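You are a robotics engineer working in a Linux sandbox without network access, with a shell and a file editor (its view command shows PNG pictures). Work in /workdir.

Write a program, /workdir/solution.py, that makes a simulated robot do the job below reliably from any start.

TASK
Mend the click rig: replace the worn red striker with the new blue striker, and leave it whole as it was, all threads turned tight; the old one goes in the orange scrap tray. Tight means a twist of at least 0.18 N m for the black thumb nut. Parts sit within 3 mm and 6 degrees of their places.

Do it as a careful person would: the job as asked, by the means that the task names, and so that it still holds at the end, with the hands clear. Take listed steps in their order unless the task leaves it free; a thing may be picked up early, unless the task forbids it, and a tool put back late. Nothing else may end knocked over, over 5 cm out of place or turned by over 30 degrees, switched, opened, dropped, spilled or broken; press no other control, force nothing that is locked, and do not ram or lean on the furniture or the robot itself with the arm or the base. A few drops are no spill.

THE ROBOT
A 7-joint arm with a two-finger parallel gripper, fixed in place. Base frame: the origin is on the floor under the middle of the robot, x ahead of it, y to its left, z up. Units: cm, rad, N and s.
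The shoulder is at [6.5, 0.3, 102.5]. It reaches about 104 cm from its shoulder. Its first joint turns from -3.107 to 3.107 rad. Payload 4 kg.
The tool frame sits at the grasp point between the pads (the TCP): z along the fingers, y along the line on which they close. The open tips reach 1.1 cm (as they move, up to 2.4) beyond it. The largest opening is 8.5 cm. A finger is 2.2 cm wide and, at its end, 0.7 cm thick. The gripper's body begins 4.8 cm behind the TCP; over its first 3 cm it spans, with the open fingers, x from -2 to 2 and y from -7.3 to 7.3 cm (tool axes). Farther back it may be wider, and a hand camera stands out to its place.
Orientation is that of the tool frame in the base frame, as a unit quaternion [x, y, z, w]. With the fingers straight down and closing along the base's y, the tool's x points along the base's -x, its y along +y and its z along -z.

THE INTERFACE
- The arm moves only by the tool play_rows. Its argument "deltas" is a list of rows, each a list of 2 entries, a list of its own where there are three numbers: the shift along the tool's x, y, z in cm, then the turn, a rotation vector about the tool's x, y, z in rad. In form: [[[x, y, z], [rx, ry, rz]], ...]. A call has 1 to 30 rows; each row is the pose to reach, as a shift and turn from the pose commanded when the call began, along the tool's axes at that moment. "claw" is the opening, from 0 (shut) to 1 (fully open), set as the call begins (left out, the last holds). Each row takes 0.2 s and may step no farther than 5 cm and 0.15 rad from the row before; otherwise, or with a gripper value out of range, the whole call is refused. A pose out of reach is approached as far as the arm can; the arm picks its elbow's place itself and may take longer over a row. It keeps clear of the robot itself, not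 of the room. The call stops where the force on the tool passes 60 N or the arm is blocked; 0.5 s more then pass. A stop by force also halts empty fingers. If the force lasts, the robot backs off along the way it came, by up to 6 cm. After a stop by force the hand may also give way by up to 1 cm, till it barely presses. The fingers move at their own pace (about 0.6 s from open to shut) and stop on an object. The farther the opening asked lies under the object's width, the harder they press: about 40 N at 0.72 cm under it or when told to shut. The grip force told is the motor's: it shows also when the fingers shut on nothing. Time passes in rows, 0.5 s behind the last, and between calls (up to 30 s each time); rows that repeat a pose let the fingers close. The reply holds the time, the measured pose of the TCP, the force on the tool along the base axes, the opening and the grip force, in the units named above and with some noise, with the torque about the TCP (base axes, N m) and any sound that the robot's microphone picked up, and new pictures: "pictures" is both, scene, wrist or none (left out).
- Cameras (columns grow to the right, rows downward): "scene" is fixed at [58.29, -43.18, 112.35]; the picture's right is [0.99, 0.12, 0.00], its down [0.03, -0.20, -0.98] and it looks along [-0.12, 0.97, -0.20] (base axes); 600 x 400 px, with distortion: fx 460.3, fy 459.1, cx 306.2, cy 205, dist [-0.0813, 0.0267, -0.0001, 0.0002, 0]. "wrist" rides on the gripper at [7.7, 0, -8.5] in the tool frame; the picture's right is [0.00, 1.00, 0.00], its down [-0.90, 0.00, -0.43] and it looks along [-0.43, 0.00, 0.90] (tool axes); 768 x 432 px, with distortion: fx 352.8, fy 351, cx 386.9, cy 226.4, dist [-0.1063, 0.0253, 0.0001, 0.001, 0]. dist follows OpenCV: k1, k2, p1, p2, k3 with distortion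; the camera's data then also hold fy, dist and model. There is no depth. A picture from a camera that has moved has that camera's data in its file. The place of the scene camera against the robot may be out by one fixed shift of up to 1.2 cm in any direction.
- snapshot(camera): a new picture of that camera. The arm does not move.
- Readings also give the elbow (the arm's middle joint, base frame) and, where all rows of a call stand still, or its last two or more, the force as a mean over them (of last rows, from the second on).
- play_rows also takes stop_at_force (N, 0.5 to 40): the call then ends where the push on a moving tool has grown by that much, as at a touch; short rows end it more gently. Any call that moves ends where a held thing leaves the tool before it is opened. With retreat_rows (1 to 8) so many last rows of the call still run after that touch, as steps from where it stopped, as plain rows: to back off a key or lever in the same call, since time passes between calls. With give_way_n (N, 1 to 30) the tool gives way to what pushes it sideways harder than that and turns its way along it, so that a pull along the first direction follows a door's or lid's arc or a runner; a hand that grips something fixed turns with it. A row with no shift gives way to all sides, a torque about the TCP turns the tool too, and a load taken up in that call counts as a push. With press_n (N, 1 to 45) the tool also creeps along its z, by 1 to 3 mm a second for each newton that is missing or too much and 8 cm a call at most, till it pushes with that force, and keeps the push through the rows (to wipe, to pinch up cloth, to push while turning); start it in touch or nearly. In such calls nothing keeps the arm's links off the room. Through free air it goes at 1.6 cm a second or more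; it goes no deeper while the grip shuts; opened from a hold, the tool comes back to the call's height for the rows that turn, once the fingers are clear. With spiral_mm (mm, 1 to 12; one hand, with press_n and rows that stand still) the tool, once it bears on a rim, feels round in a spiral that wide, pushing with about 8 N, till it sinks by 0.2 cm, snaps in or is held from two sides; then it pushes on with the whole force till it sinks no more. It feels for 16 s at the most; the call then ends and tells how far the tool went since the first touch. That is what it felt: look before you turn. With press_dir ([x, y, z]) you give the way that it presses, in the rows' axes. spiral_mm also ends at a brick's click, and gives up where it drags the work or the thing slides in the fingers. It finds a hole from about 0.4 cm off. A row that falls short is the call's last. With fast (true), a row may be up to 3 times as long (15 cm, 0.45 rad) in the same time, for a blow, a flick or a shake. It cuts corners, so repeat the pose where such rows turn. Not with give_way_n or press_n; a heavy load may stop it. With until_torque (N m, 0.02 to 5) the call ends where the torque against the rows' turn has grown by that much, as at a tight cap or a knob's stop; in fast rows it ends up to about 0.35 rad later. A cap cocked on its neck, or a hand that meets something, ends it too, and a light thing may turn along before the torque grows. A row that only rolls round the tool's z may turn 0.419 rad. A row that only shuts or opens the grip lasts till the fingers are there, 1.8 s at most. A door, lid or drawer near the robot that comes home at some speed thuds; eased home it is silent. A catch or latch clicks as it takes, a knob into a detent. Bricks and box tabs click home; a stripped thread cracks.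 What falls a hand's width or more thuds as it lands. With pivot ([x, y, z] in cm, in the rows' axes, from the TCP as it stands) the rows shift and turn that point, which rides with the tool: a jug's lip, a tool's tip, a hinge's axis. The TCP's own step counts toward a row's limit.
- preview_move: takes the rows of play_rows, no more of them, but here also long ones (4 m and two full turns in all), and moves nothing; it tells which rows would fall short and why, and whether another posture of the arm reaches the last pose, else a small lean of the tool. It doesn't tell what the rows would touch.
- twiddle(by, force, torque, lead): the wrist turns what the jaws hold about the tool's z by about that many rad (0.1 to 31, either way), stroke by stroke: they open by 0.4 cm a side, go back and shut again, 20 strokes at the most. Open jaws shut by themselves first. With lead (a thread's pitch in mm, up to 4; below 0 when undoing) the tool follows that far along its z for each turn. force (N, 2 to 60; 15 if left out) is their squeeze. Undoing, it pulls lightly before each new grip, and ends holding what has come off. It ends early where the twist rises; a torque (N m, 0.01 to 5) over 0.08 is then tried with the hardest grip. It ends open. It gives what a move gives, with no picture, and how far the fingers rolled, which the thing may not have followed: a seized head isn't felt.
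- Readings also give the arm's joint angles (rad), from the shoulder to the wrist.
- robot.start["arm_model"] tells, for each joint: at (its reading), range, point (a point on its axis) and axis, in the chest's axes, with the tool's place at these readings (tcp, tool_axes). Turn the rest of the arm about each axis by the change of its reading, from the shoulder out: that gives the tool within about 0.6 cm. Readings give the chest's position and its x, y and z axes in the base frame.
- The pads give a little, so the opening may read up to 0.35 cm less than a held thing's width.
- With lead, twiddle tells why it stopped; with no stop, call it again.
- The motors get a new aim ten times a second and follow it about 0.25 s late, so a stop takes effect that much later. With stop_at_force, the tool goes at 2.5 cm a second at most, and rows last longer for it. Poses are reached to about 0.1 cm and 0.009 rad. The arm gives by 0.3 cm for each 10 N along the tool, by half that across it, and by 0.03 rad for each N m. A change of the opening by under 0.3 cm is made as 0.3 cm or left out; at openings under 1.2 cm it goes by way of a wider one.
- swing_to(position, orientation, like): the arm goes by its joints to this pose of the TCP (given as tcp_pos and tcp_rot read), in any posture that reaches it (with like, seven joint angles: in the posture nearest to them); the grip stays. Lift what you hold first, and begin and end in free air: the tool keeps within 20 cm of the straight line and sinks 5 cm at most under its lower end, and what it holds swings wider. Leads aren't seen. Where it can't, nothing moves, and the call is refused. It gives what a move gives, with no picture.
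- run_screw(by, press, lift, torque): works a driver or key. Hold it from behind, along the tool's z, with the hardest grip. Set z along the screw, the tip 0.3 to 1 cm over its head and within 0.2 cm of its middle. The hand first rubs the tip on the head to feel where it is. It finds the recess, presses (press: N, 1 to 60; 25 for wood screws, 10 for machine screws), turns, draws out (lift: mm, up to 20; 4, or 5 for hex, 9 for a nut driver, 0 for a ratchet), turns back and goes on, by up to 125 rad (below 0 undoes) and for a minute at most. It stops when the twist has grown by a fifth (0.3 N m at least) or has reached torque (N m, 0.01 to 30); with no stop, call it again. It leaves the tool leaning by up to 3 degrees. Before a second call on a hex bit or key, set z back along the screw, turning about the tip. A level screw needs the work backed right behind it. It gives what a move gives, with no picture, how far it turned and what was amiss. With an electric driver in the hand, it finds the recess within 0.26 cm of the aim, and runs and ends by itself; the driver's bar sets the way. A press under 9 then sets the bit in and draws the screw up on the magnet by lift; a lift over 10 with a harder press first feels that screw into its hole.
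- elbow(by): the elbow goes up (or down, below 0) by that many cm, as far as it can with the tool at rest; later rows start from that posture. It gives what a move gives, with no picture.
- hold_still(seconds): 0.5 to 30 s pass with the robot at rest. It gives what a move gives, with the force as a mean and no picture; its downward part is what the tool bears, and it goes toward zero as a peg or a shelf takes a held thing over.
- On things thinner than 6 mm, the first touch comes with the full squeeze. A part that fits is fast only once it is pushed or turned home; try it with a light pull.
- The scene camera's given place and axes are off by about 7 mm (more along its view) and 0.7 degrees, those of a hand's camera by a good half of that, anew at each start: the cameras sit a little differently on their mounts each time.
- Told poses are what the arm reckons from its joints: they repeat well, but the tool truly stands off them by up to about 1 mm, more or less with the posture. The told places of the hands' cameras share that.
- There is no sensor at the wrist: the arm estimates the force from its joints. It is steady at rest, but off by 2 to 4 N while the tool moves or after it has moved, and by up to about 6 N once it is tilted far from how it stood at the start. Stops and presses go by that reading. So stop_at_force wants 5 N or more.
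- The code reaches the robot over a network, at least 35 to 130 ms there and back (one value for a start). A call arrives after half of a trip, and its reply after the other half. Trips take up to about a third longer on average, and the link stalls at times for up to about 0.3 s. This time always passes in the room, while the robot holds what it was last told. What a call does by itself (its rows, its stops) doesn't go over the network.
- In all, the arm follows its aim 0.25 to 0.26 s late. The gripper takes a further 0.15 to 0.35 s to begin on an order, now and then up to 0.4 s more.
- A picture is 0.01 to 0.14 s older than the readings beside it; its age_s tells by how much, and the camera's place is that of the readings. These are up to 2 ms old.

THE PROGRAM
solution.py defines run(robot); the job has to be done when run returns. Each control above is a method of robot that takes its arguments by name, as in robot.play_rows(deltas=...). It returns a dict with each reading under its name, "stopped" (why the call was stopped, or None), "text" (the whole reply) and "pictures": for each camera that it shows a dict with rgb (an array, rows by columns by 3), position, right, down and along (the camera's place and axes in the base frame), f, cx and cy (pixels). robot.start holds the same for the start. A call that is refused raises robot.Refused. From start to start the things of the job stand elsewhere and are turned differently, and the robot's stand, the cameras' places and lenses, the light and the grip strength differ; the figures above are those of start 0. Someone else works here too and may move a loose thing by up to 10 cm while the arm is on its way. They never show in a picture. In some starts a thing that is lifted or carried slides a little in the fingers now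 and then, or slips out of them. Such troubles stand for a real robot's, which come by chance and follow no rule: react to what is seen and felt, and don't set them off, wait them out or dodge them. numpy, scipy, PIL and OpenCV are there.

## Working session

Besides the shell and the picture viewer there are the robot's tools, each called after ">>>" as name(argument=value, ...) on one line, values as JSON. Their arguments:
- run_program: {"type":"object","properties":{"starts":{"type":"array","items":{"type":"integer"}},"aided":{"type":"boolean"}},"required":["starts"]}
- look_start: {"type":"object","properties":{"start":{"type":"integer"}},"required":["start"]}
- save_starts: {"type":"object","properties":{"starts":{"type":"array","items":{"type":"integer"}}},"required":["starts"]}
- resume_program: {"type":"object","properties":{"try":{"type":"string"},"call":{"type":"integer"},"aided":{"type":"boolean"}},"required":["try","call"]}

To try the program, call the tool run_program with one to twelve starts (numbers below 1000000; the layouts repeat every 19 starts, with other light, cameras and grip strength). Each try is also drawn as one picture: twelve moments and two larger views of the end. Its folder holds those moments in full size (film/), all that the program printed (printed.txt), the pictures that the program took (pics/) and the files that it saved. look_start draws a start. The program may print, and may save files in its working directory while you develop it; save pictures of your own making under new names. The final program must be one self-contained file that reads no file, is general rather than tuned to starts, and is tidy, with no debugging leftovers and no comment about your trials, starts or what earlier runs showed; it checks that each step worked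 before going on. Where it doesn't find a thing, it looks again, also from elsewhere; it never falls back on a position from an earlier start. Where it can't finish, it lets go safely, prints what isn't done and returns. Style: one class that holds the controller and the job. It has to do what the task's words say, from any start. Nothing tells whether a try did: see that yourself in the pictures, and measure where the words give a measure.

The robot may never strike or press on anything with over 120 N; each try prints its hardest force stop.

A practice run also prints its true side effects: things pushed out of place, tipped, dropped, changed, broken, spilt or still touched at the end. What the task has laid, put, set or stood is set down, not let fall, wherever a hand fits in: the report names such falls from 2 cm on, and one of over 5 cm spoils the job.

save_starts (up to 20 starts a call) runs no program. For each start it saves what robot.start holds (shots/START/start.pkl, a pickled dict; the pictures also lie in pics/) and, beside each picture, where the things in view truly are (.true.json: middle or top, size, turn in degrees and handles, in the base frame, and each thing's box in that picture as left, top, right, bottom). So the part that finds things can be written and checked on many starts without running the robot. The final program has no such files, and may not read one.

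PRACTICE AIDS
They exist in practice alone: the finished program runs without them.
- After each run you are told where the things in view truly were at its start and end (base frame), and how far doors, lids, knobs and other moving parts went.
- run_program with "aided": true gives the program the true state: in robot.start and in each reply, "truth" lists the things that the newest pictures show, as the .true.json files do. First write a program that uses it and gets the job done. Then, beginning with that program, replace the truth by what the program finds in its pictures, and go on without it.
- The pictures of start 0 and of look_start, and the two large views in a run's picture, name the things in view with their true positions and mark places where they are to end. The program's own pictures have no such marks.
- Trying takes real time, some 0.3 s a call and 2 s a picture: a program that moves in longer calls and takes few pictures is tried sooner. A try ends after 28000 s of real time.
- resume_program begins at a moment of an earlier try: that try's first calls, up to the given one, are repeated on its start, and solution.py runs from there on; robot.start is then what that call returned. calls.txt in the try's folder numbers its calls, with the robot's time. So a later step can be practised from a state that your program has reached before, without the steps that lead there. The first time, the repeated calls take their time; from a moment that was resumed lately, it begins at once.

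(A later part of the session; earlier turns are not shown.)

```bash
cd /workdir; sed -n 520,860p src/b_job.py
```

```text
        view.eye = view.told @ self.mount
        view.hand = [carry(self.tool, solid) for solid in finger_solids(self.width)]
        return view

    def lookout(self, x, y, yaw=0.0, height=24.0):
        """A pose for looking down on the table, in the rig's frame."""
        return self.within_reach(self.rig @ frame((x, y, height), (0, 0, yaw)) @ DOWN)

    def blockers(self, part, pose, shape):
        """Solids that may stand between the camera and a part of this pose and shape."""
        top = max(carry(pose, solid)[:, 2].max() for solid, _ in shape) - self.rig[2, 3]
        studs = [carry(self.rig, drum(0.4 if top > BLOCK_Z else 0.8, (top, RIG_TOP), x)) for x in (-STUD_X, STUD_X)]
        solids = [carry(other.pose, solid) for other in self.known(part, self.tray)
                  for solid, colour in other.shape if colour != 'hole']
        return (studs if top < RIG_TOP - 0.5 else []) + [
            solid for solid in solids if solid[:, 2].max() > self.rig[2, 3] + top - 0.3]

    def match(self, view, part, guess, shape, freedom, least=0.6):
        """The fit of a part's shape near a guess, if the picture bears it out."""
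        found = fit([view], guess, shape, freedom, self.blockers(part, guess, shape), reaches=(12, 6, 3, 2.5))
        return found if found.match > least and found.count >= (40 if part.long else 10) else None

    def on_seat(self, view, part, height=0.0):
        """The part's pose, if the picture shows it about this high over its seat; its very home, if it is there."""
        shape = KNOB if part.shape is NUT else part.shape
        found = self.match(view, part, raised(part.home, height), shape, (0.03, 0.03, 0.4, 0, 0, 0))
        return found and (part.home if apart(found.pose, part.home) < 0.22 else found.pose)

    def levels(self, part):
        """What a part may rest on: (pose, bounds, height of its top)."""
        boxes = [(self.rig, WORK_PLACE)]
        if part.home is not None:
            boxes += [(self.rig, PLATE)] + [(other.pose, other.bounds) for other in self.known(part) if other.long]
        return [(pose, bounds, pose[2, 3] + bounds[1][2]) for pose, bounds in boxes]

    def marks(self, view, part, rest, size, height):
        """Place and heading of each patch of a part's colour and size at this height, or of its holes or coils."""
        if part is self.block:
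            pairs = coil_pairs(view, height) if rest.kind == 'aside' else hole_pairs(view, height, 2 * STUD_X)
            return [span(pair)[:2] for pair in pairs]
        seen = knob_patches(view, height) if part.shape is NUT else colour_patches(view, part.colour)
        found = [span(on_level(view, patch, height)) for patch in seen]
        return [(place, yaw) for place, yaw, length in found if 0.6 * size[0] < length < 1.5 * np.linalg.norm(size)]

    def guesses(self, view, part, rest):
        """Rough stances for a part that rests this way: where it was last, and where the picture has marks of it."""
        was, last = (None, self.rig) if part.pose is None else resting(part, part.pose)
        body = next(solid for solid, colour in rest.shape if colour == part.colour)
        size = np.ptp(np.concatenate([solid for solid, _ in rest.shape]), axis=0)
        size[0], turn = np.ptp(body[:, 0]), heading(last)
        if part.long and rest is not part.rests[0] and was:
            yield last
        for pose, bounds, level in self.levels(part):
            level += {'standing': part.foot, 'propped': 0.5}.get(rest.kind, 0)
            stances = [frame((*last[:2, 3], level), (0, 0, turn))] if was is rest and not near_seat(part) else []
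            for place, yaw in self.marks(view, part, rest, size, level + body[:, 2].mean()):
                yaws = [turn + wrap(yaw - turn, np.pi) if size[0] > 1.2 * size[1] else turn]
                stances += [frame(place, (0, 0, yaw)) @ frame(-body.mean(0))
                            for yaw in (yaw + YAWS[::3] if rest.kind == 'lying' else yaws)]
            for stance in stances:
                local = (inv(pose) @ stance)[:2, 3]
                if np.all((local > bounds[0][:2]) & (local < bounds[1][:2])):
                    yield stance

    def is_other(self, part, pose):
        """Whether a look-alike of the part is known to be at this pose."""
        middle = frame(np.mean(part.bounds, axis=0))
        return any(other.colour == part.colour and apart(other.pose @ middle, pose @ middle) < 1.5
                   for other in self.known(part, self.tray))

    def sight(self, view, part):
        """A part's pose in this picture: on its seat, as it was last, or however else it is best borne out.

        A long part's outline is the same upside down and end for end, so it is taken to be the way round it was.
        """
        for height in np.arange(0, part.draw + 0.1, 0.8) if near_seat(part) else ():
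            pose = self.on_seat(view, part, height)
            if pose is not None:
                return pose
        was, last = (part.rests[0], self.rig) if part.pose is None else resting(part, part.pose)
        rests = [rest for rest in part.rests if not part.long or rest.at[2, 2] * was.at[2, 2] > -0.5]
        best, most = None, -np.inf
        for rest in sorted(rests, key=lambda rest: rest is not was):
            guesses = sorted(self.guesses(view, part, rest), key=lambda guess: round(apart(guess, last), 2))
            for k, guess in enumerate(guesses[:32 if rest.kind == 'lying' else 8]):
                expected, fallen = rest is was and k == 0, rest is not part.rests[0]
                least = (0.45 if expected else 0.7) if fallen else 0.6
                found = self.match(view, part, guess, rest.shape, rest.freedom, least)
                if not found or (fallen and found.count < 13):
                    continue
                pose = found.pose @ rest.at
                if part.long and pose[:3, 0] @ part.pose[:3, 0] < 0:
                    pose = pose @ spin(np.pi)
                if self.is_other(part, pose) or (part.shape is NUT and shows_collar(view, pose)):
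                    continue
                if expected and found.match > 0.85:
                    return pose
                score = (2 * found.count - found.sought) * (0.7 if fallen and not expected else 1)
                if score > most:
                    best, most = pose, score
        return best

    def find(self, part):
        """Look for a part from above where it was last, then from all round the rig."""
        places = [(x, y) for y in (-17, -6, 6) for x in (-24, -8, 8, 24)]
        if part.pose is not None:
            x, y, _ = (inv(self.rig) @ part.pose)[:3, 3]
            places = [(x + 2, y), (x + 9, y - 5)] + sorted(places, key=lambda p: np.hypot(p[0] - x, p[1] - y))
        for k, (x, y) in enumerate(places):
            if not self.cross_to(self.lookout(x, y, height=24 if k == 0 else 29)):
                continue
            if k > 0 and not self.held:
                self.jaws(FULL_OPENING)
            self.read(self.robot.hold_still(seconds=0.5))
            self.overview = self.look()
            pose = self.sight(self.overview, part)
            if pose is not None:
                part.pose = pose
                self.overview.hand += [carry(pose, solid) for solid, _ in part.shape]
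                return
        raise RuntimeError(f'the {part.name} is nowhere to be seen')

    def tell_top(self):
        """Unless the coil block plainly stands upright, look at which of two opposite faces bears the discs."""
        def discs(pose):
            face = inv(self.rig) @ pose @ frame((0, 0, 10))
            yaw = np.arctan2(face[1, 2], face[0, 2]) if face[2, 2] < 0.5 else np.pi / 2
            if face[2, 2] < -0.5 or not self.cross_to(self.lookout(*face[:2, 3], yaw, 22.7)):
                return DISCS_SHOW
            self.read(self.robot.hold_still(seconds=0.5))
            return disc_contrast(self.look(), pose)

        pose = self.block.pose
        if pose[2, 2] < 0.5 or disc_contrast(self.overview, pose) < DISCS_SHOW:
            self.block.pose = max(pose, pose @ FLIP, key=discs)

    def see_grip(self):
        """Measure how the held part lies in the fingers; False if the picture shows it nowhere near as thought.

        One that leans far from the fingers' line shows too little outline, and is taken to lie as it was gripped.
        """
        part = self.held
        if self.grip[2, 2] > -0.72:
            return True
        view = self.look()
        pads = frame((0, 0, finger_reach(part.width) - PAD))
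        squash = np.diag([1, min(self.width / part.width, 1) if part.squeeze else 1, 1, 1])
        start, shape = self.tool @ pads, placed(squash @ inv(pads) @ self.grip, part.shape)
        blockers = self.blockers(part, start, shape)

        def measure(guess, sink=0.3, tip=0.05):
            freedom = (0.3, 0.03, sink, 0, tip, 0.01 * part.long)
            return fit([view], guess, shape, freedom, blockers, reaches=(14, 7, 3, 2.5))

        found, slid = measure(start, 0, 0), measure(start)
        if found.sought < 12:
            return True
        corners = np.concatenate([solid for solid, _ in shape])
        differs = np.linalg.norm(carry(slid.pose, corners) - carry(found.pose, corners), axis=1).max() > 0.25
        telling = found.sought > 25
        if (differs and telling) or found.match < min(slid.match - 0.15, 0.7):
            found = slid
        if found.match < (0.6 if telling else 0.3):
            found = max((measure(start @ frame((x, 0, z)) @ pitch(tip)) for x, z, tip in SLIDES), key=lambda f: f.match)
            if found.match < 0.7:
                return False
        self.grip = squared(part, inv(self.tool) @ found.pose @ inv(pads) @ self.grip)
        part.pose = self.tool @ self.grip
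        return True

    def find_rig(self):
        """The rig's rough pose from the scene camera, or else from the hand's camera as the arm looks around."""
        found = spot_rig(make_view(self.robot.start['pictures']['scene']))
        for bearing in (0, 0.8, -0.8, 1.6, -1.6):
            if not found and self.swing(moved(spin(bearing) @ frame((45, 0, 10)) @ DOWN, self.shoulder)):
                scene = make_view(self.robot.snapshot(camera='scene')['pictures']['scene'])
                found = spot_rig(scene) or spot_rig(self.look())
        if not found:
            raise RuntimeError('the rig is nowhere to be seen')
        self.rig = found.pose

    def touch_bar(self):
        """How much higher the clamp bar's top is felt than it was seen."""
        self.jaws(0)
        top, heights = self.rig @ frame((0, 0, BAR_TOP + finger_reach(0))) @ DOWN, []
        self.must_go(raised(top, 3))
        for _ in range(4):
            if self.feel(raised(top, -3), 5):
                heights.append(self.tool[2, 3] - top[2, 3])
            self.must_go(raised(self.aim, 0.8))
            if len(heights) > 1 and abs(heights[-1] - heights[-2]) < 0.06:
                return np.mean(heights[-2:])
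        raise InterruptedError('the clamp bar cannot be felt')

    def survey(self):
        """Fix the rig's pose and the camera's seat on the hand, from all round and by a touch on the bar."""
        self.mount, views = np.eye(4), []
        self.leave_own_head()
        self.find_rig()
        self.face_front(self.posture(self.lookout(*SURVEY[0])))
        for place in SURVEY:
            if self.swing(self.lookout(*place)):
                self.read(self.robot.hold_still(seconds=0.5))
                views.append(self.look())
            if 0 < len(views) <= 2:
                found = fit(views[-1:], self.rig, RIG, (3, 3, 3, 0, 0, 0.1), reaches=(64, 32, 16, 8, 4))
                found = found if found.match > 0.62 else spot_rig(views[-1])
                if not found and len(views) == 2:
                    raise InterruptedError('the rig cannot be made out from close by')
                self.rig = found.pose if found else self.rig
        mount_freedom = (1, 1, 1, 0.02, 0.02, 0.02)
        found = fit(views, self.rig, RIG, (1, 1, 1, 0, 0, 0.05), (), mount_freedom, (48, 24, 12, 6, 3))
        if len(views) < 5 or found.match < 0.7:
            raise InterruptedError('the pictures of the rig do not agree')
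        self.rig = found.pose
        error = self.touch_bar()
        self.rig = raised(self.rig, error)
        self.mount = inv(views[0].told) @ raised(views[0].told @ found.mount, error)
        for view in views:
            view.eye = view.told @ self.mount
        found = fit(views, self.rig, RIG, (1, 1, 0, 0, 0, 0.05), (), mount_freedom, (6, 3, 2.5))
        self.rig, self.mount = found.pose, self.mount @ found.mount
        for view in views:
            view.eye = view.told @ self.mount
        self.take_stock(views)

    def take_stock(self, views):
        """Note the places of the upper parts, and find the tray and the spare striker."""
        for part, place, spot in ((self.nuts[0], (-STUD_X, 0, NUT_Z), (-24, -11.5)),
                                  (self.nuts[1], (STUD_X, 0, NUT_Z), (18, -11.5)),
                                  (self.bar, (0, 0, BAR_Z), (-12, -18.5)), (self.block, (0, 0, BLOCK_Z), (15, -18.5))):
            part.pose = part.home = self.rig @ frame(place)
            part.spot = spot
        self.spare.foot = SPARE_Z
        for part in (self.tray, self.spare):
            part.pose = next((pose for pose in (self.sight(view, part) for view in views) if pose is not None), None)
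            self.find(part)
        self.spare.socket = self.spare.pose

    def tell_strikers(self):
        """See which of the two strikers is the red one."""
        for y in (-10, -16, -6):
            self.travel(self.lookout(2, y))
            view = self.look()
            red = likeness(view.rgb, 'red')
            bodies = [carry(self.rig, drum(0.6, (STRIKER_Z + 2.4, STRIKER_Z + 5), x)) for x in (-STRIKER_X, STRIKER_X)]
            left, right = (red[covered(view, [body], 0)].mean() for body in bodies)
            if abs(left - right) > 0.2:
                break
        else:
            raise RuntimeError('no red striker is to be seen in the rig')
        side = -STRIKER_X if left > right else STRIKER_X
        for part, x, z in ((self.worn, side, STRIKER_Z), (self.buffer, side, BUFFER_Z),
                           (self.good, -side, STRIKER_Z), (self.good_buffer, -side, BUFFER_Z)):
            part.pose = part.home = self.rig @ frame((x, 0, z))
        self.spare.home = self.worn.socket = self.worn.home
        self.buffer.spot = self.worn.spot = self.spare.spot = (-15, -11.5)

    def confirm(self, part):
        """Make sure that a part just let go sits in its place, if need be by a second look from higher up."""
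        if self.on_seat(self.look(), part) is not part.home:
            self.find(part)
            if part.pose is not part.home:
                raise InterruptedError(f'the {part.name} does not sit right')
        part.pose = part.home

    def in_tray(self):
        """Whether the red striker is seen to lie in the tray."""
        self.find(self.tray)
        view = self.look()
        for patch in colour_patches(view, 'red'):
            middle, _, length = span(on_level(view, patch, self.rig[2, 3] + TRAY_FLOOR + 0.8))
            if length > 2 and gap(middle[None], self.tray.pose, self.tray.bounds)[0] < -0.3:
                return True
        return False

    # ------------------------------------------------------------ handling

    def draw_out(self, part):
        """Press the shut finger tips on a part that the jaws have no room around, and draw it towards open table.

        The tips lie along the way and touch near their front edge, so that a part that rolls stays under them.
        """
        points, boxes = carry(part.pose, box(*np.linspace(*part.bounds, 5).T)), self.obstacles(part)

        def crowding(shift):
            beyond_edge = max(gap(points + shift, self.rig, TABLE).max(), 0)
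            return beyond_edge + sum(np.exp(-gap(points + shift * share, *entry).min() / 2)
                                     for share in (0.3, 1) for entry in boxes[1:])

        way = min(YAWS, key=lambda yaw: crowding(carry(spin(yaw), (3, 0, 0))))
        shift = carry(spin(way), (3, 0, 0))
        top = np.r_[points.mean(0)[:2], points[:, 2].max()] - shift / 4
        options = [(10 * abs(tilt) + 5 * abs(np.sin(yaw)), frame(top, (0, 0, way + yaw)) @ DOWN @ pitch(tilt)
                    @ frame((np.sign(tilt), 0, -finger_reach(0))), 0) for yaw in YAWS for tilt in (0, 0.4, -0.4)]
        goals = (goal for goal in self.ranked(options, boxes, 3) if self.posture(moved(goal, shift)) is not None)
        goal = next(goals, None)
        if goal is None:
            raise InterruptedError(f'there is no room to reach the {part.name}')
        self.jaws(0)
        self.travel(raised(goal, 3))
        if self.feel(raised(goal, -0.6)):
            self.line(raised(self.aim, -0.2))
            self.line(moved(self.aim, shift), step=0.3, stop_at_force=25)
        self.must_go(raised(self.aim, 3), step=0.4)
        part.pose = moved(part.pose, shift)

    def reach_for(self, part):
        """Bring the open jaws around a part, after a last look from close by; tell whether they had the room."""
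        for _ in range(4):
            goal = self.plan_grip(part, part.pose)
            if goal is None:
                return False
            self.jaws(jaws_around(part, inv(goal) @ part.pose))
            self.travel(raised(goal, part.hover))
            pose = self.sight(self.look(), part)
            if pose is None:
                raise InterruptedError(f'the {part.name} is no longer where it was seen')
            shift, part.pose = pose @ inv(part.pose), pose
            if apart(shift @ goal, goal) < 0.6 and np.linalg.norm(rotvec(shift)) < 0.15:
                goal = shift @ goal
                self.must_go(raised(goal, part.hover - 0.8), step=0.4, rest=0)
                if self.line(goal, step=0.4, rest=2, stop_at_force=10) or apart(self.tool, goal) < 0.3:
                    return True
                self.must_go(raised(goal, part.hover), step=0.8)
                return False
        raise InterruptedError(f'the {part.name} does not keep still')

    def unscrew(self, nut):
        """Turn the nut between the jaws until it is off its thread and held; one that sits high may just lift off."""
        if nut.pose[2, 3] - nut.home[2, 3] > NUT_ENTERED - 0.3:
            self.jaws(0)
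            if not self.feel(raised(self.aim, 0.8), step=0.1):
                return
        options = {}
        for _ in range(7):
            self.twiddle(-31, **options)
            if 'come off' in self.stopped:
                return
            options = {'torque': 1.0} if self.stopped else {}
```

```bash
cd /workdir; sed -n 860,1131p src/b_job.py
```

```text
    def pick(self, part):
        """Take a part that has just been found, a nut off its thread, and draw it clear."""
        has_room = self.reach_for(part)
        grip, seated = inv(self.tool) @ part.pose, near_seat(part) or in_stand(part)
        if not has_room:
            if not seated:
                self.draw_out(part)
            raise InterruptedError(f'the jaws had no room around the {part.name}')
        if in_stand(part):
            part.socket = part.pose
        if part.shape is NUT and seated:
            self.unscrew(part)
        else:
            self.jaws(part.squeeze)
        if not -0.6 < self.width - breadth(part, grip) < 0.3:
            self.jaws(jaws_around(part, grip))
            raise InterruptedError(f'the fingers missed the {part.name}')
        self.held, self.grip = part, squared(part, grip)
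        part.pose = self.tool @ self.grip
        if part.long and not seated and not self.see_grip():
            self.held = None
            raise InterruptedError(f'the {part.name} is not between the fingers as it should be')
        self.must_go(raised(self.aim, part.draw + 1 if seated else 1), step=0.3, rest=0, stop_at_force=20)

    def release(self):
        part, self.held = self.held, None
        self.jaws(jaws_around(part, self.grip))
        self.must_go(raised(self.aim, part.hover), step=0.8)

    def spots(self, part, grid=FRONT_ROWS, margin=3.5):
        """Places of a grid on the table that are clear of all that is known: the part's own first, or the nearest."""
        low, high = part.bounds
        plan = box(np.linspace(low[0], high[0], 9), (low[1], high[1]), [0.5])
        boxes = self.obstacles(part)[1:]
        near = part.spot if self.held_upright() else ((inv(self.rig) @ part.pose)[0, 3], -11.5)
        for x, y, yaw in sorted(product(*grid), key=lambda p: np.hypot(p[0] - near[0], p[1] - near[1])):
            pose = self.rig @ frame((x, y, 0), (0, 0, yaw))
            points = carry(pose, plan)
            if gap(points, self.rig, TABLE).max() < 0 and all(gap(points, *entry).min() > margin for entry in boxes):
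                yield pose

    def looks_bare(self, part, spot, pose=None):
        """Whether a spot is bare: seen from just above or, if part or hand hide too much, before it was taken."""
        low, high = part.bounds
        patch = carry(spot, box(np.arange(low[0] - 1.5, high[0] + 1.5, 0.3),
                                np.arange(low[1] - 2, high[1] + 2, 0.3), [0]))
        if part.long or not self.held_upright():
            return is_bare(self.overview, patch, [])
        self.travel(raised(pose, 3.5) @ inv(self.grip))
        return is_bare(self.look(), patch, [carry(part.pose, solid) for solid, _ in part.shape])

    def free_place(self, part):
        """A pose on the table for the held part, as upright as the grip allows; if possible bare, and by a low way."""
        for rest in part.rests if part.socket is None else part.rests[1:]:
            poses = []
            for spot in self.spots(part):
                pose = self.plan_place(part, spot, rest) if len(poses) < 12 else None
                if pose is not None:
                    poses.append(pose)
                    if self.low_way(raised(pose, 3.5) @ inv(self.grip)) and self.looks_bare(part, spot, pose):
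                        return pose
            if poses:
                return poses[0]
        raise InterruptedError(f'there is no free place for the {part.name}')

    def set_down(self, part, pose):
        """Lower the held part by feel to this pose on the table."""
        self.travel(raised(pose, 3.5) @ inv(self.grip))
        self.see_grip()
        self.must_go(raised(pose, 1.5) @ inv(self.grip), step=0.4, rest=0, stop_at_force=10)
        if not self.feel(raised(pose, -1.5) @ inv(self.grip)):
            raise InterruptedError(f'the table is not felt under the {part.name}')
        part.pose = pose

    def tip_over(self, part):
        """Set a long part on an edge, just past its balance, and let it settle a quarter turn nearer to upright."""
        corners = carry(self.grip, box(*np.transpose(part.bounds)))
        across, deep = np.ptp(corners[:, 1:], axis=0)
        side, lean = -np.sign(self.grip[1, 2]) if endwise(self.grip) else 1, np.arctan2(across, deep) + 0.13
        edge = frame((corners[:, 0].mean(), side * across / 2, corners[:, 2].max()))
        options = []
        for spot in self.spots(part, ALL_ROUND, 2.0):
            goal = spot @ DOWN @ frame((0, -side * deep / 2, 0)) @ roll(side * lean) @ inv(edge)
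            cost = self.twist(goal) + apart(goal, self.aim) / 20 + (0 if self.looks_bare(part, spot) else 2)
            options.append((cost, goal, across + 0.6))
        goal = self.handiest(self.ranked(options, self.obstacles(part), 3.5), 3.5, 20)
        if goal is None:
            raise InterruptedError(f'there is no room to turn the {part.name} over')
        self.set_down(part, goal @ self.grip)
        self.held, part.pose = None, goal @ edge @ roll(side * (np.pi / 2 - lean)) @ inv(edge) @ self.grip
        self.jaws(across + 0.6)
        self.must_go(self.aim @ frame((0, 0, -5)), step=0.4)

    def enters_socket(self, part):
        try:
            self.seat(part, part.socket, part.draw)
        except InterruptedError:
            if not self.held:
                raise
            return False
        return True

    def park(self, part):
        """Set the held part down in its socket or, failing that, on the table."""
        if part.long and not self.held_upright():
            return self.tip_over(part)
        if part.socket is None or not self.enters_socket(part):
            self.set_down(part, self.free_place(part))
        self.release()

    def seat(self, part, place, depth):
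        """Lower the held part into or onto its seat; where it meets a rim, lift it a little and try close by.

        The last rim of a long part is the step on the studs. A harder push is only given well below that.
        """
        pose = self.plan_place(part, place, part.rests[0])
        if pose is None:
            raise InterruptedError(f'there is no room to seat the {part.name}')
        rim = self.rig[2, 3] + BAR_TOP - pose[2, 3] if part.long else depth
        slack, start = min(0.45 * rim, 1.0), depth + 0.6

        def height():
            return part.pose[2, 3] - pose[2, 3]

        self.travel(raised(pose, depth + 2.5) @ inv(self.grip))
        for shift in PROBES:
            if not self.see_grip():
                raise InterruptedError(f'the {part.name} has shifted in the fingers')
            goal = moved(pose, shift) @ inv(self.grip)
            self.line(raised(goal, start), step=0.4, rest=2, stop_at_force=10)
            self.feel(raised(goal, -0.7), step=0.1)
            if 0.3 < height() < rim - 0.6:
                self.feel(raised(goal, -0.7), 12)
            if height() < slack and self.see_grip() and -0.45 < height() < slack:
                return
            if height() < 0:
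                break
            start = max(height(), rim) + 0.4
            self.must_go(raised(self.aim, start - height()), step=0.4, rest=0)
        raise InterruptedError(f'the {part.name} would not go on its seat')

    def regroup(self):
        """Get the hand empty and clear."""
        if self.held:
            try:
                self.line(raised(self.aim, 2), step=0.5, stop_at_force=20)
                self.park(self.held)
            except InterruptedError as trouble:
                print(f'while setting down: {trouble}')
        if not self.held:
            self.jaws(max(self.width, 3.4))
            self.line(raised(self.aim, 2), step=0.5, stop_at_force=20)

    def attempt(self, step, *arguments):
        """Do a step, starting it anew after a slip, a miss or a part that has been moved."""
        for _ in range(9):
            try:
                return step(*arguments)
            except InterruptedError as trouble:
                print(f'trying again: {trouble}')
                self.regroup()
        raise RuntimeError('the same step went wrong again and again')

    # ------------------------------------------------------------ the job

    def take(self, part):
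        if self.held is not part:
            self.find(part)
            if part is self.block and not near_seat(part):
                self.tell_top()
            self.pick(part)

    def fetch(self, part, lean):
        """Take a part across its sides, at most this far off the fingers' line; stand it up first if need be."""
        for _ in range(6):
            self.take(part)
            if -self.grip[2, 2] >= np.cos(lean) and not endwise(self.grip):
                return
            self.park(part)
        raise InterruptedError(f'the {part.name} cannot be stood up')

    def take_off(self, part):
        self.take(part)
        self.park(part)

    def put_on(self, part):
        self.fetch(part, lean=0.55)
        self.seat(part, part.home, part.draw)
        self.release()
        self.confirm(part)

    def screw_on(self, nut):
        """Start a nut on its stud and turn it until the twist holds, with the fingers no longer rolling."""
        self.fetch(nut, lean=0.15)
        self.seat(nut, raised(nut.home, NUT_ENTERED), nut.draw - NUT_ENTERED)
        self.held = None
        for _ in range(7):
            if self.twiddle(31, torque=NUT_TORQUE) < 0.3 and 'torque asked' in self.stopped:
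                break
        else:
            raise InterruptedError(f'the {nut.name} does not tighten')
        self.must_go(raised(self.aim, 3.5), step=0.8)
        self.confirm(nut)

    def lay_in_tray(self):
        """Lower the held striker until it touches the tray's floor; tell whether the tray was still there."""
        self.see_grip()
        goal = next((goal for goal in self.plan_scrap() if self.glide(raised(goal, 4)) or self.cross_to(goal)), None)
        if goal is None:
            raise InterruptedError('there is no room to reach into the tray')
        self.must_go(raised(goal, 4), step=2.0)
        found = self.match(self.look(), self.tray, self.tray.pose, TRAY, self.tray.rests[0].freedom)
        if not found or apart(found.pose, self.tray.pose) > 0.8:
            self.find(self.tray)
            return False
        self.must_go(raised(goal, 1.5), step=0.4, rest=0, stop_at_force=10)
        self.feel(raised(goal, -0.3), 5)
        return True

    def scrap(self, striker):
        """Lay the striker in the tray, unless it has come to lie there at an earlier attempt."""
        if self.held or not self.in_tray():
            self.fetch(striker, lean=np.pi)
            if not any(self.lay_in_tray() for _ in range(4)):
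                raise InterruptedError('the tray does not keep still')
            self.release()
            if not self.in_tray():
                raise InterruptedError('the worn striker is not in the tray')
        striker.pose = None

    def steps(self):
        """The job, step by step: (words, method, arguments)."""
        upper = self.nuts + [self.bar, self.block]
        return ([('find the rig, the tray and the new striker', self.survey, ())]
                + [(f'take off the {part.name}', self.take_off, (part,)) for part in upper]
                + [('tell the worn striker from the good one', self.tell_strikers, ()),
                   ('take off the buffer', self.take_off, (self.buffer,)),
                   ('lay the worn striker in the tray', self.scrap, (self.worn,))]
                + [(f'put on the {part.name}', self.put_on, (part,))
                   for part in (self.spare, self.buffer, self.block, self.bar)]
                + [(f'tighten the {nut.name}', self.screw_on, (nut,)) for nut in self.nuts])

    def withdraw(self):
        """End with the hand empty and well above the rig; a part that cannot be parked is set down by feel."""
        try:
            if self.held:
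                self.regroup()
            if self.held:
                self.cross_to(self.lookout(*self.held.spot))
                self.feel(raised(self.aim, self.rig[2, 3] - self.aim[2, 3]), 8, step=0.5)
                self.release()
            if self.rig is not None:
                self.cross_to(self.lookout(0, -10, height=28))
        except (InterruptedError, RuntimeError) as trouble:
            print(f'could not withdraw: {trouble}')

    def mend(self):
        left = self.steps()
        try:
            while left:
                self.attempt(left[0][1], *left[0][2])
                left.pop(0)
        except (RuntimeError, self.robot.Refused) as trouble:
            print(f'stopped: {trouble}. Not done: ' + '; '.join(words for words, _, _ in left))
        self.withdraw()
        if not left:
            print('the rig is mended and the worn striker lies in the tray')


def run(robot):
    RigMender(robot).mend()
```

```bash
cd /workdir; cp solution.py dev/final_049.py; rm -rf dev/src_049; cp -r src dev/src_049; grep -n "trace\|pickle\|open(" solution.py
```

```text
(no output)
```

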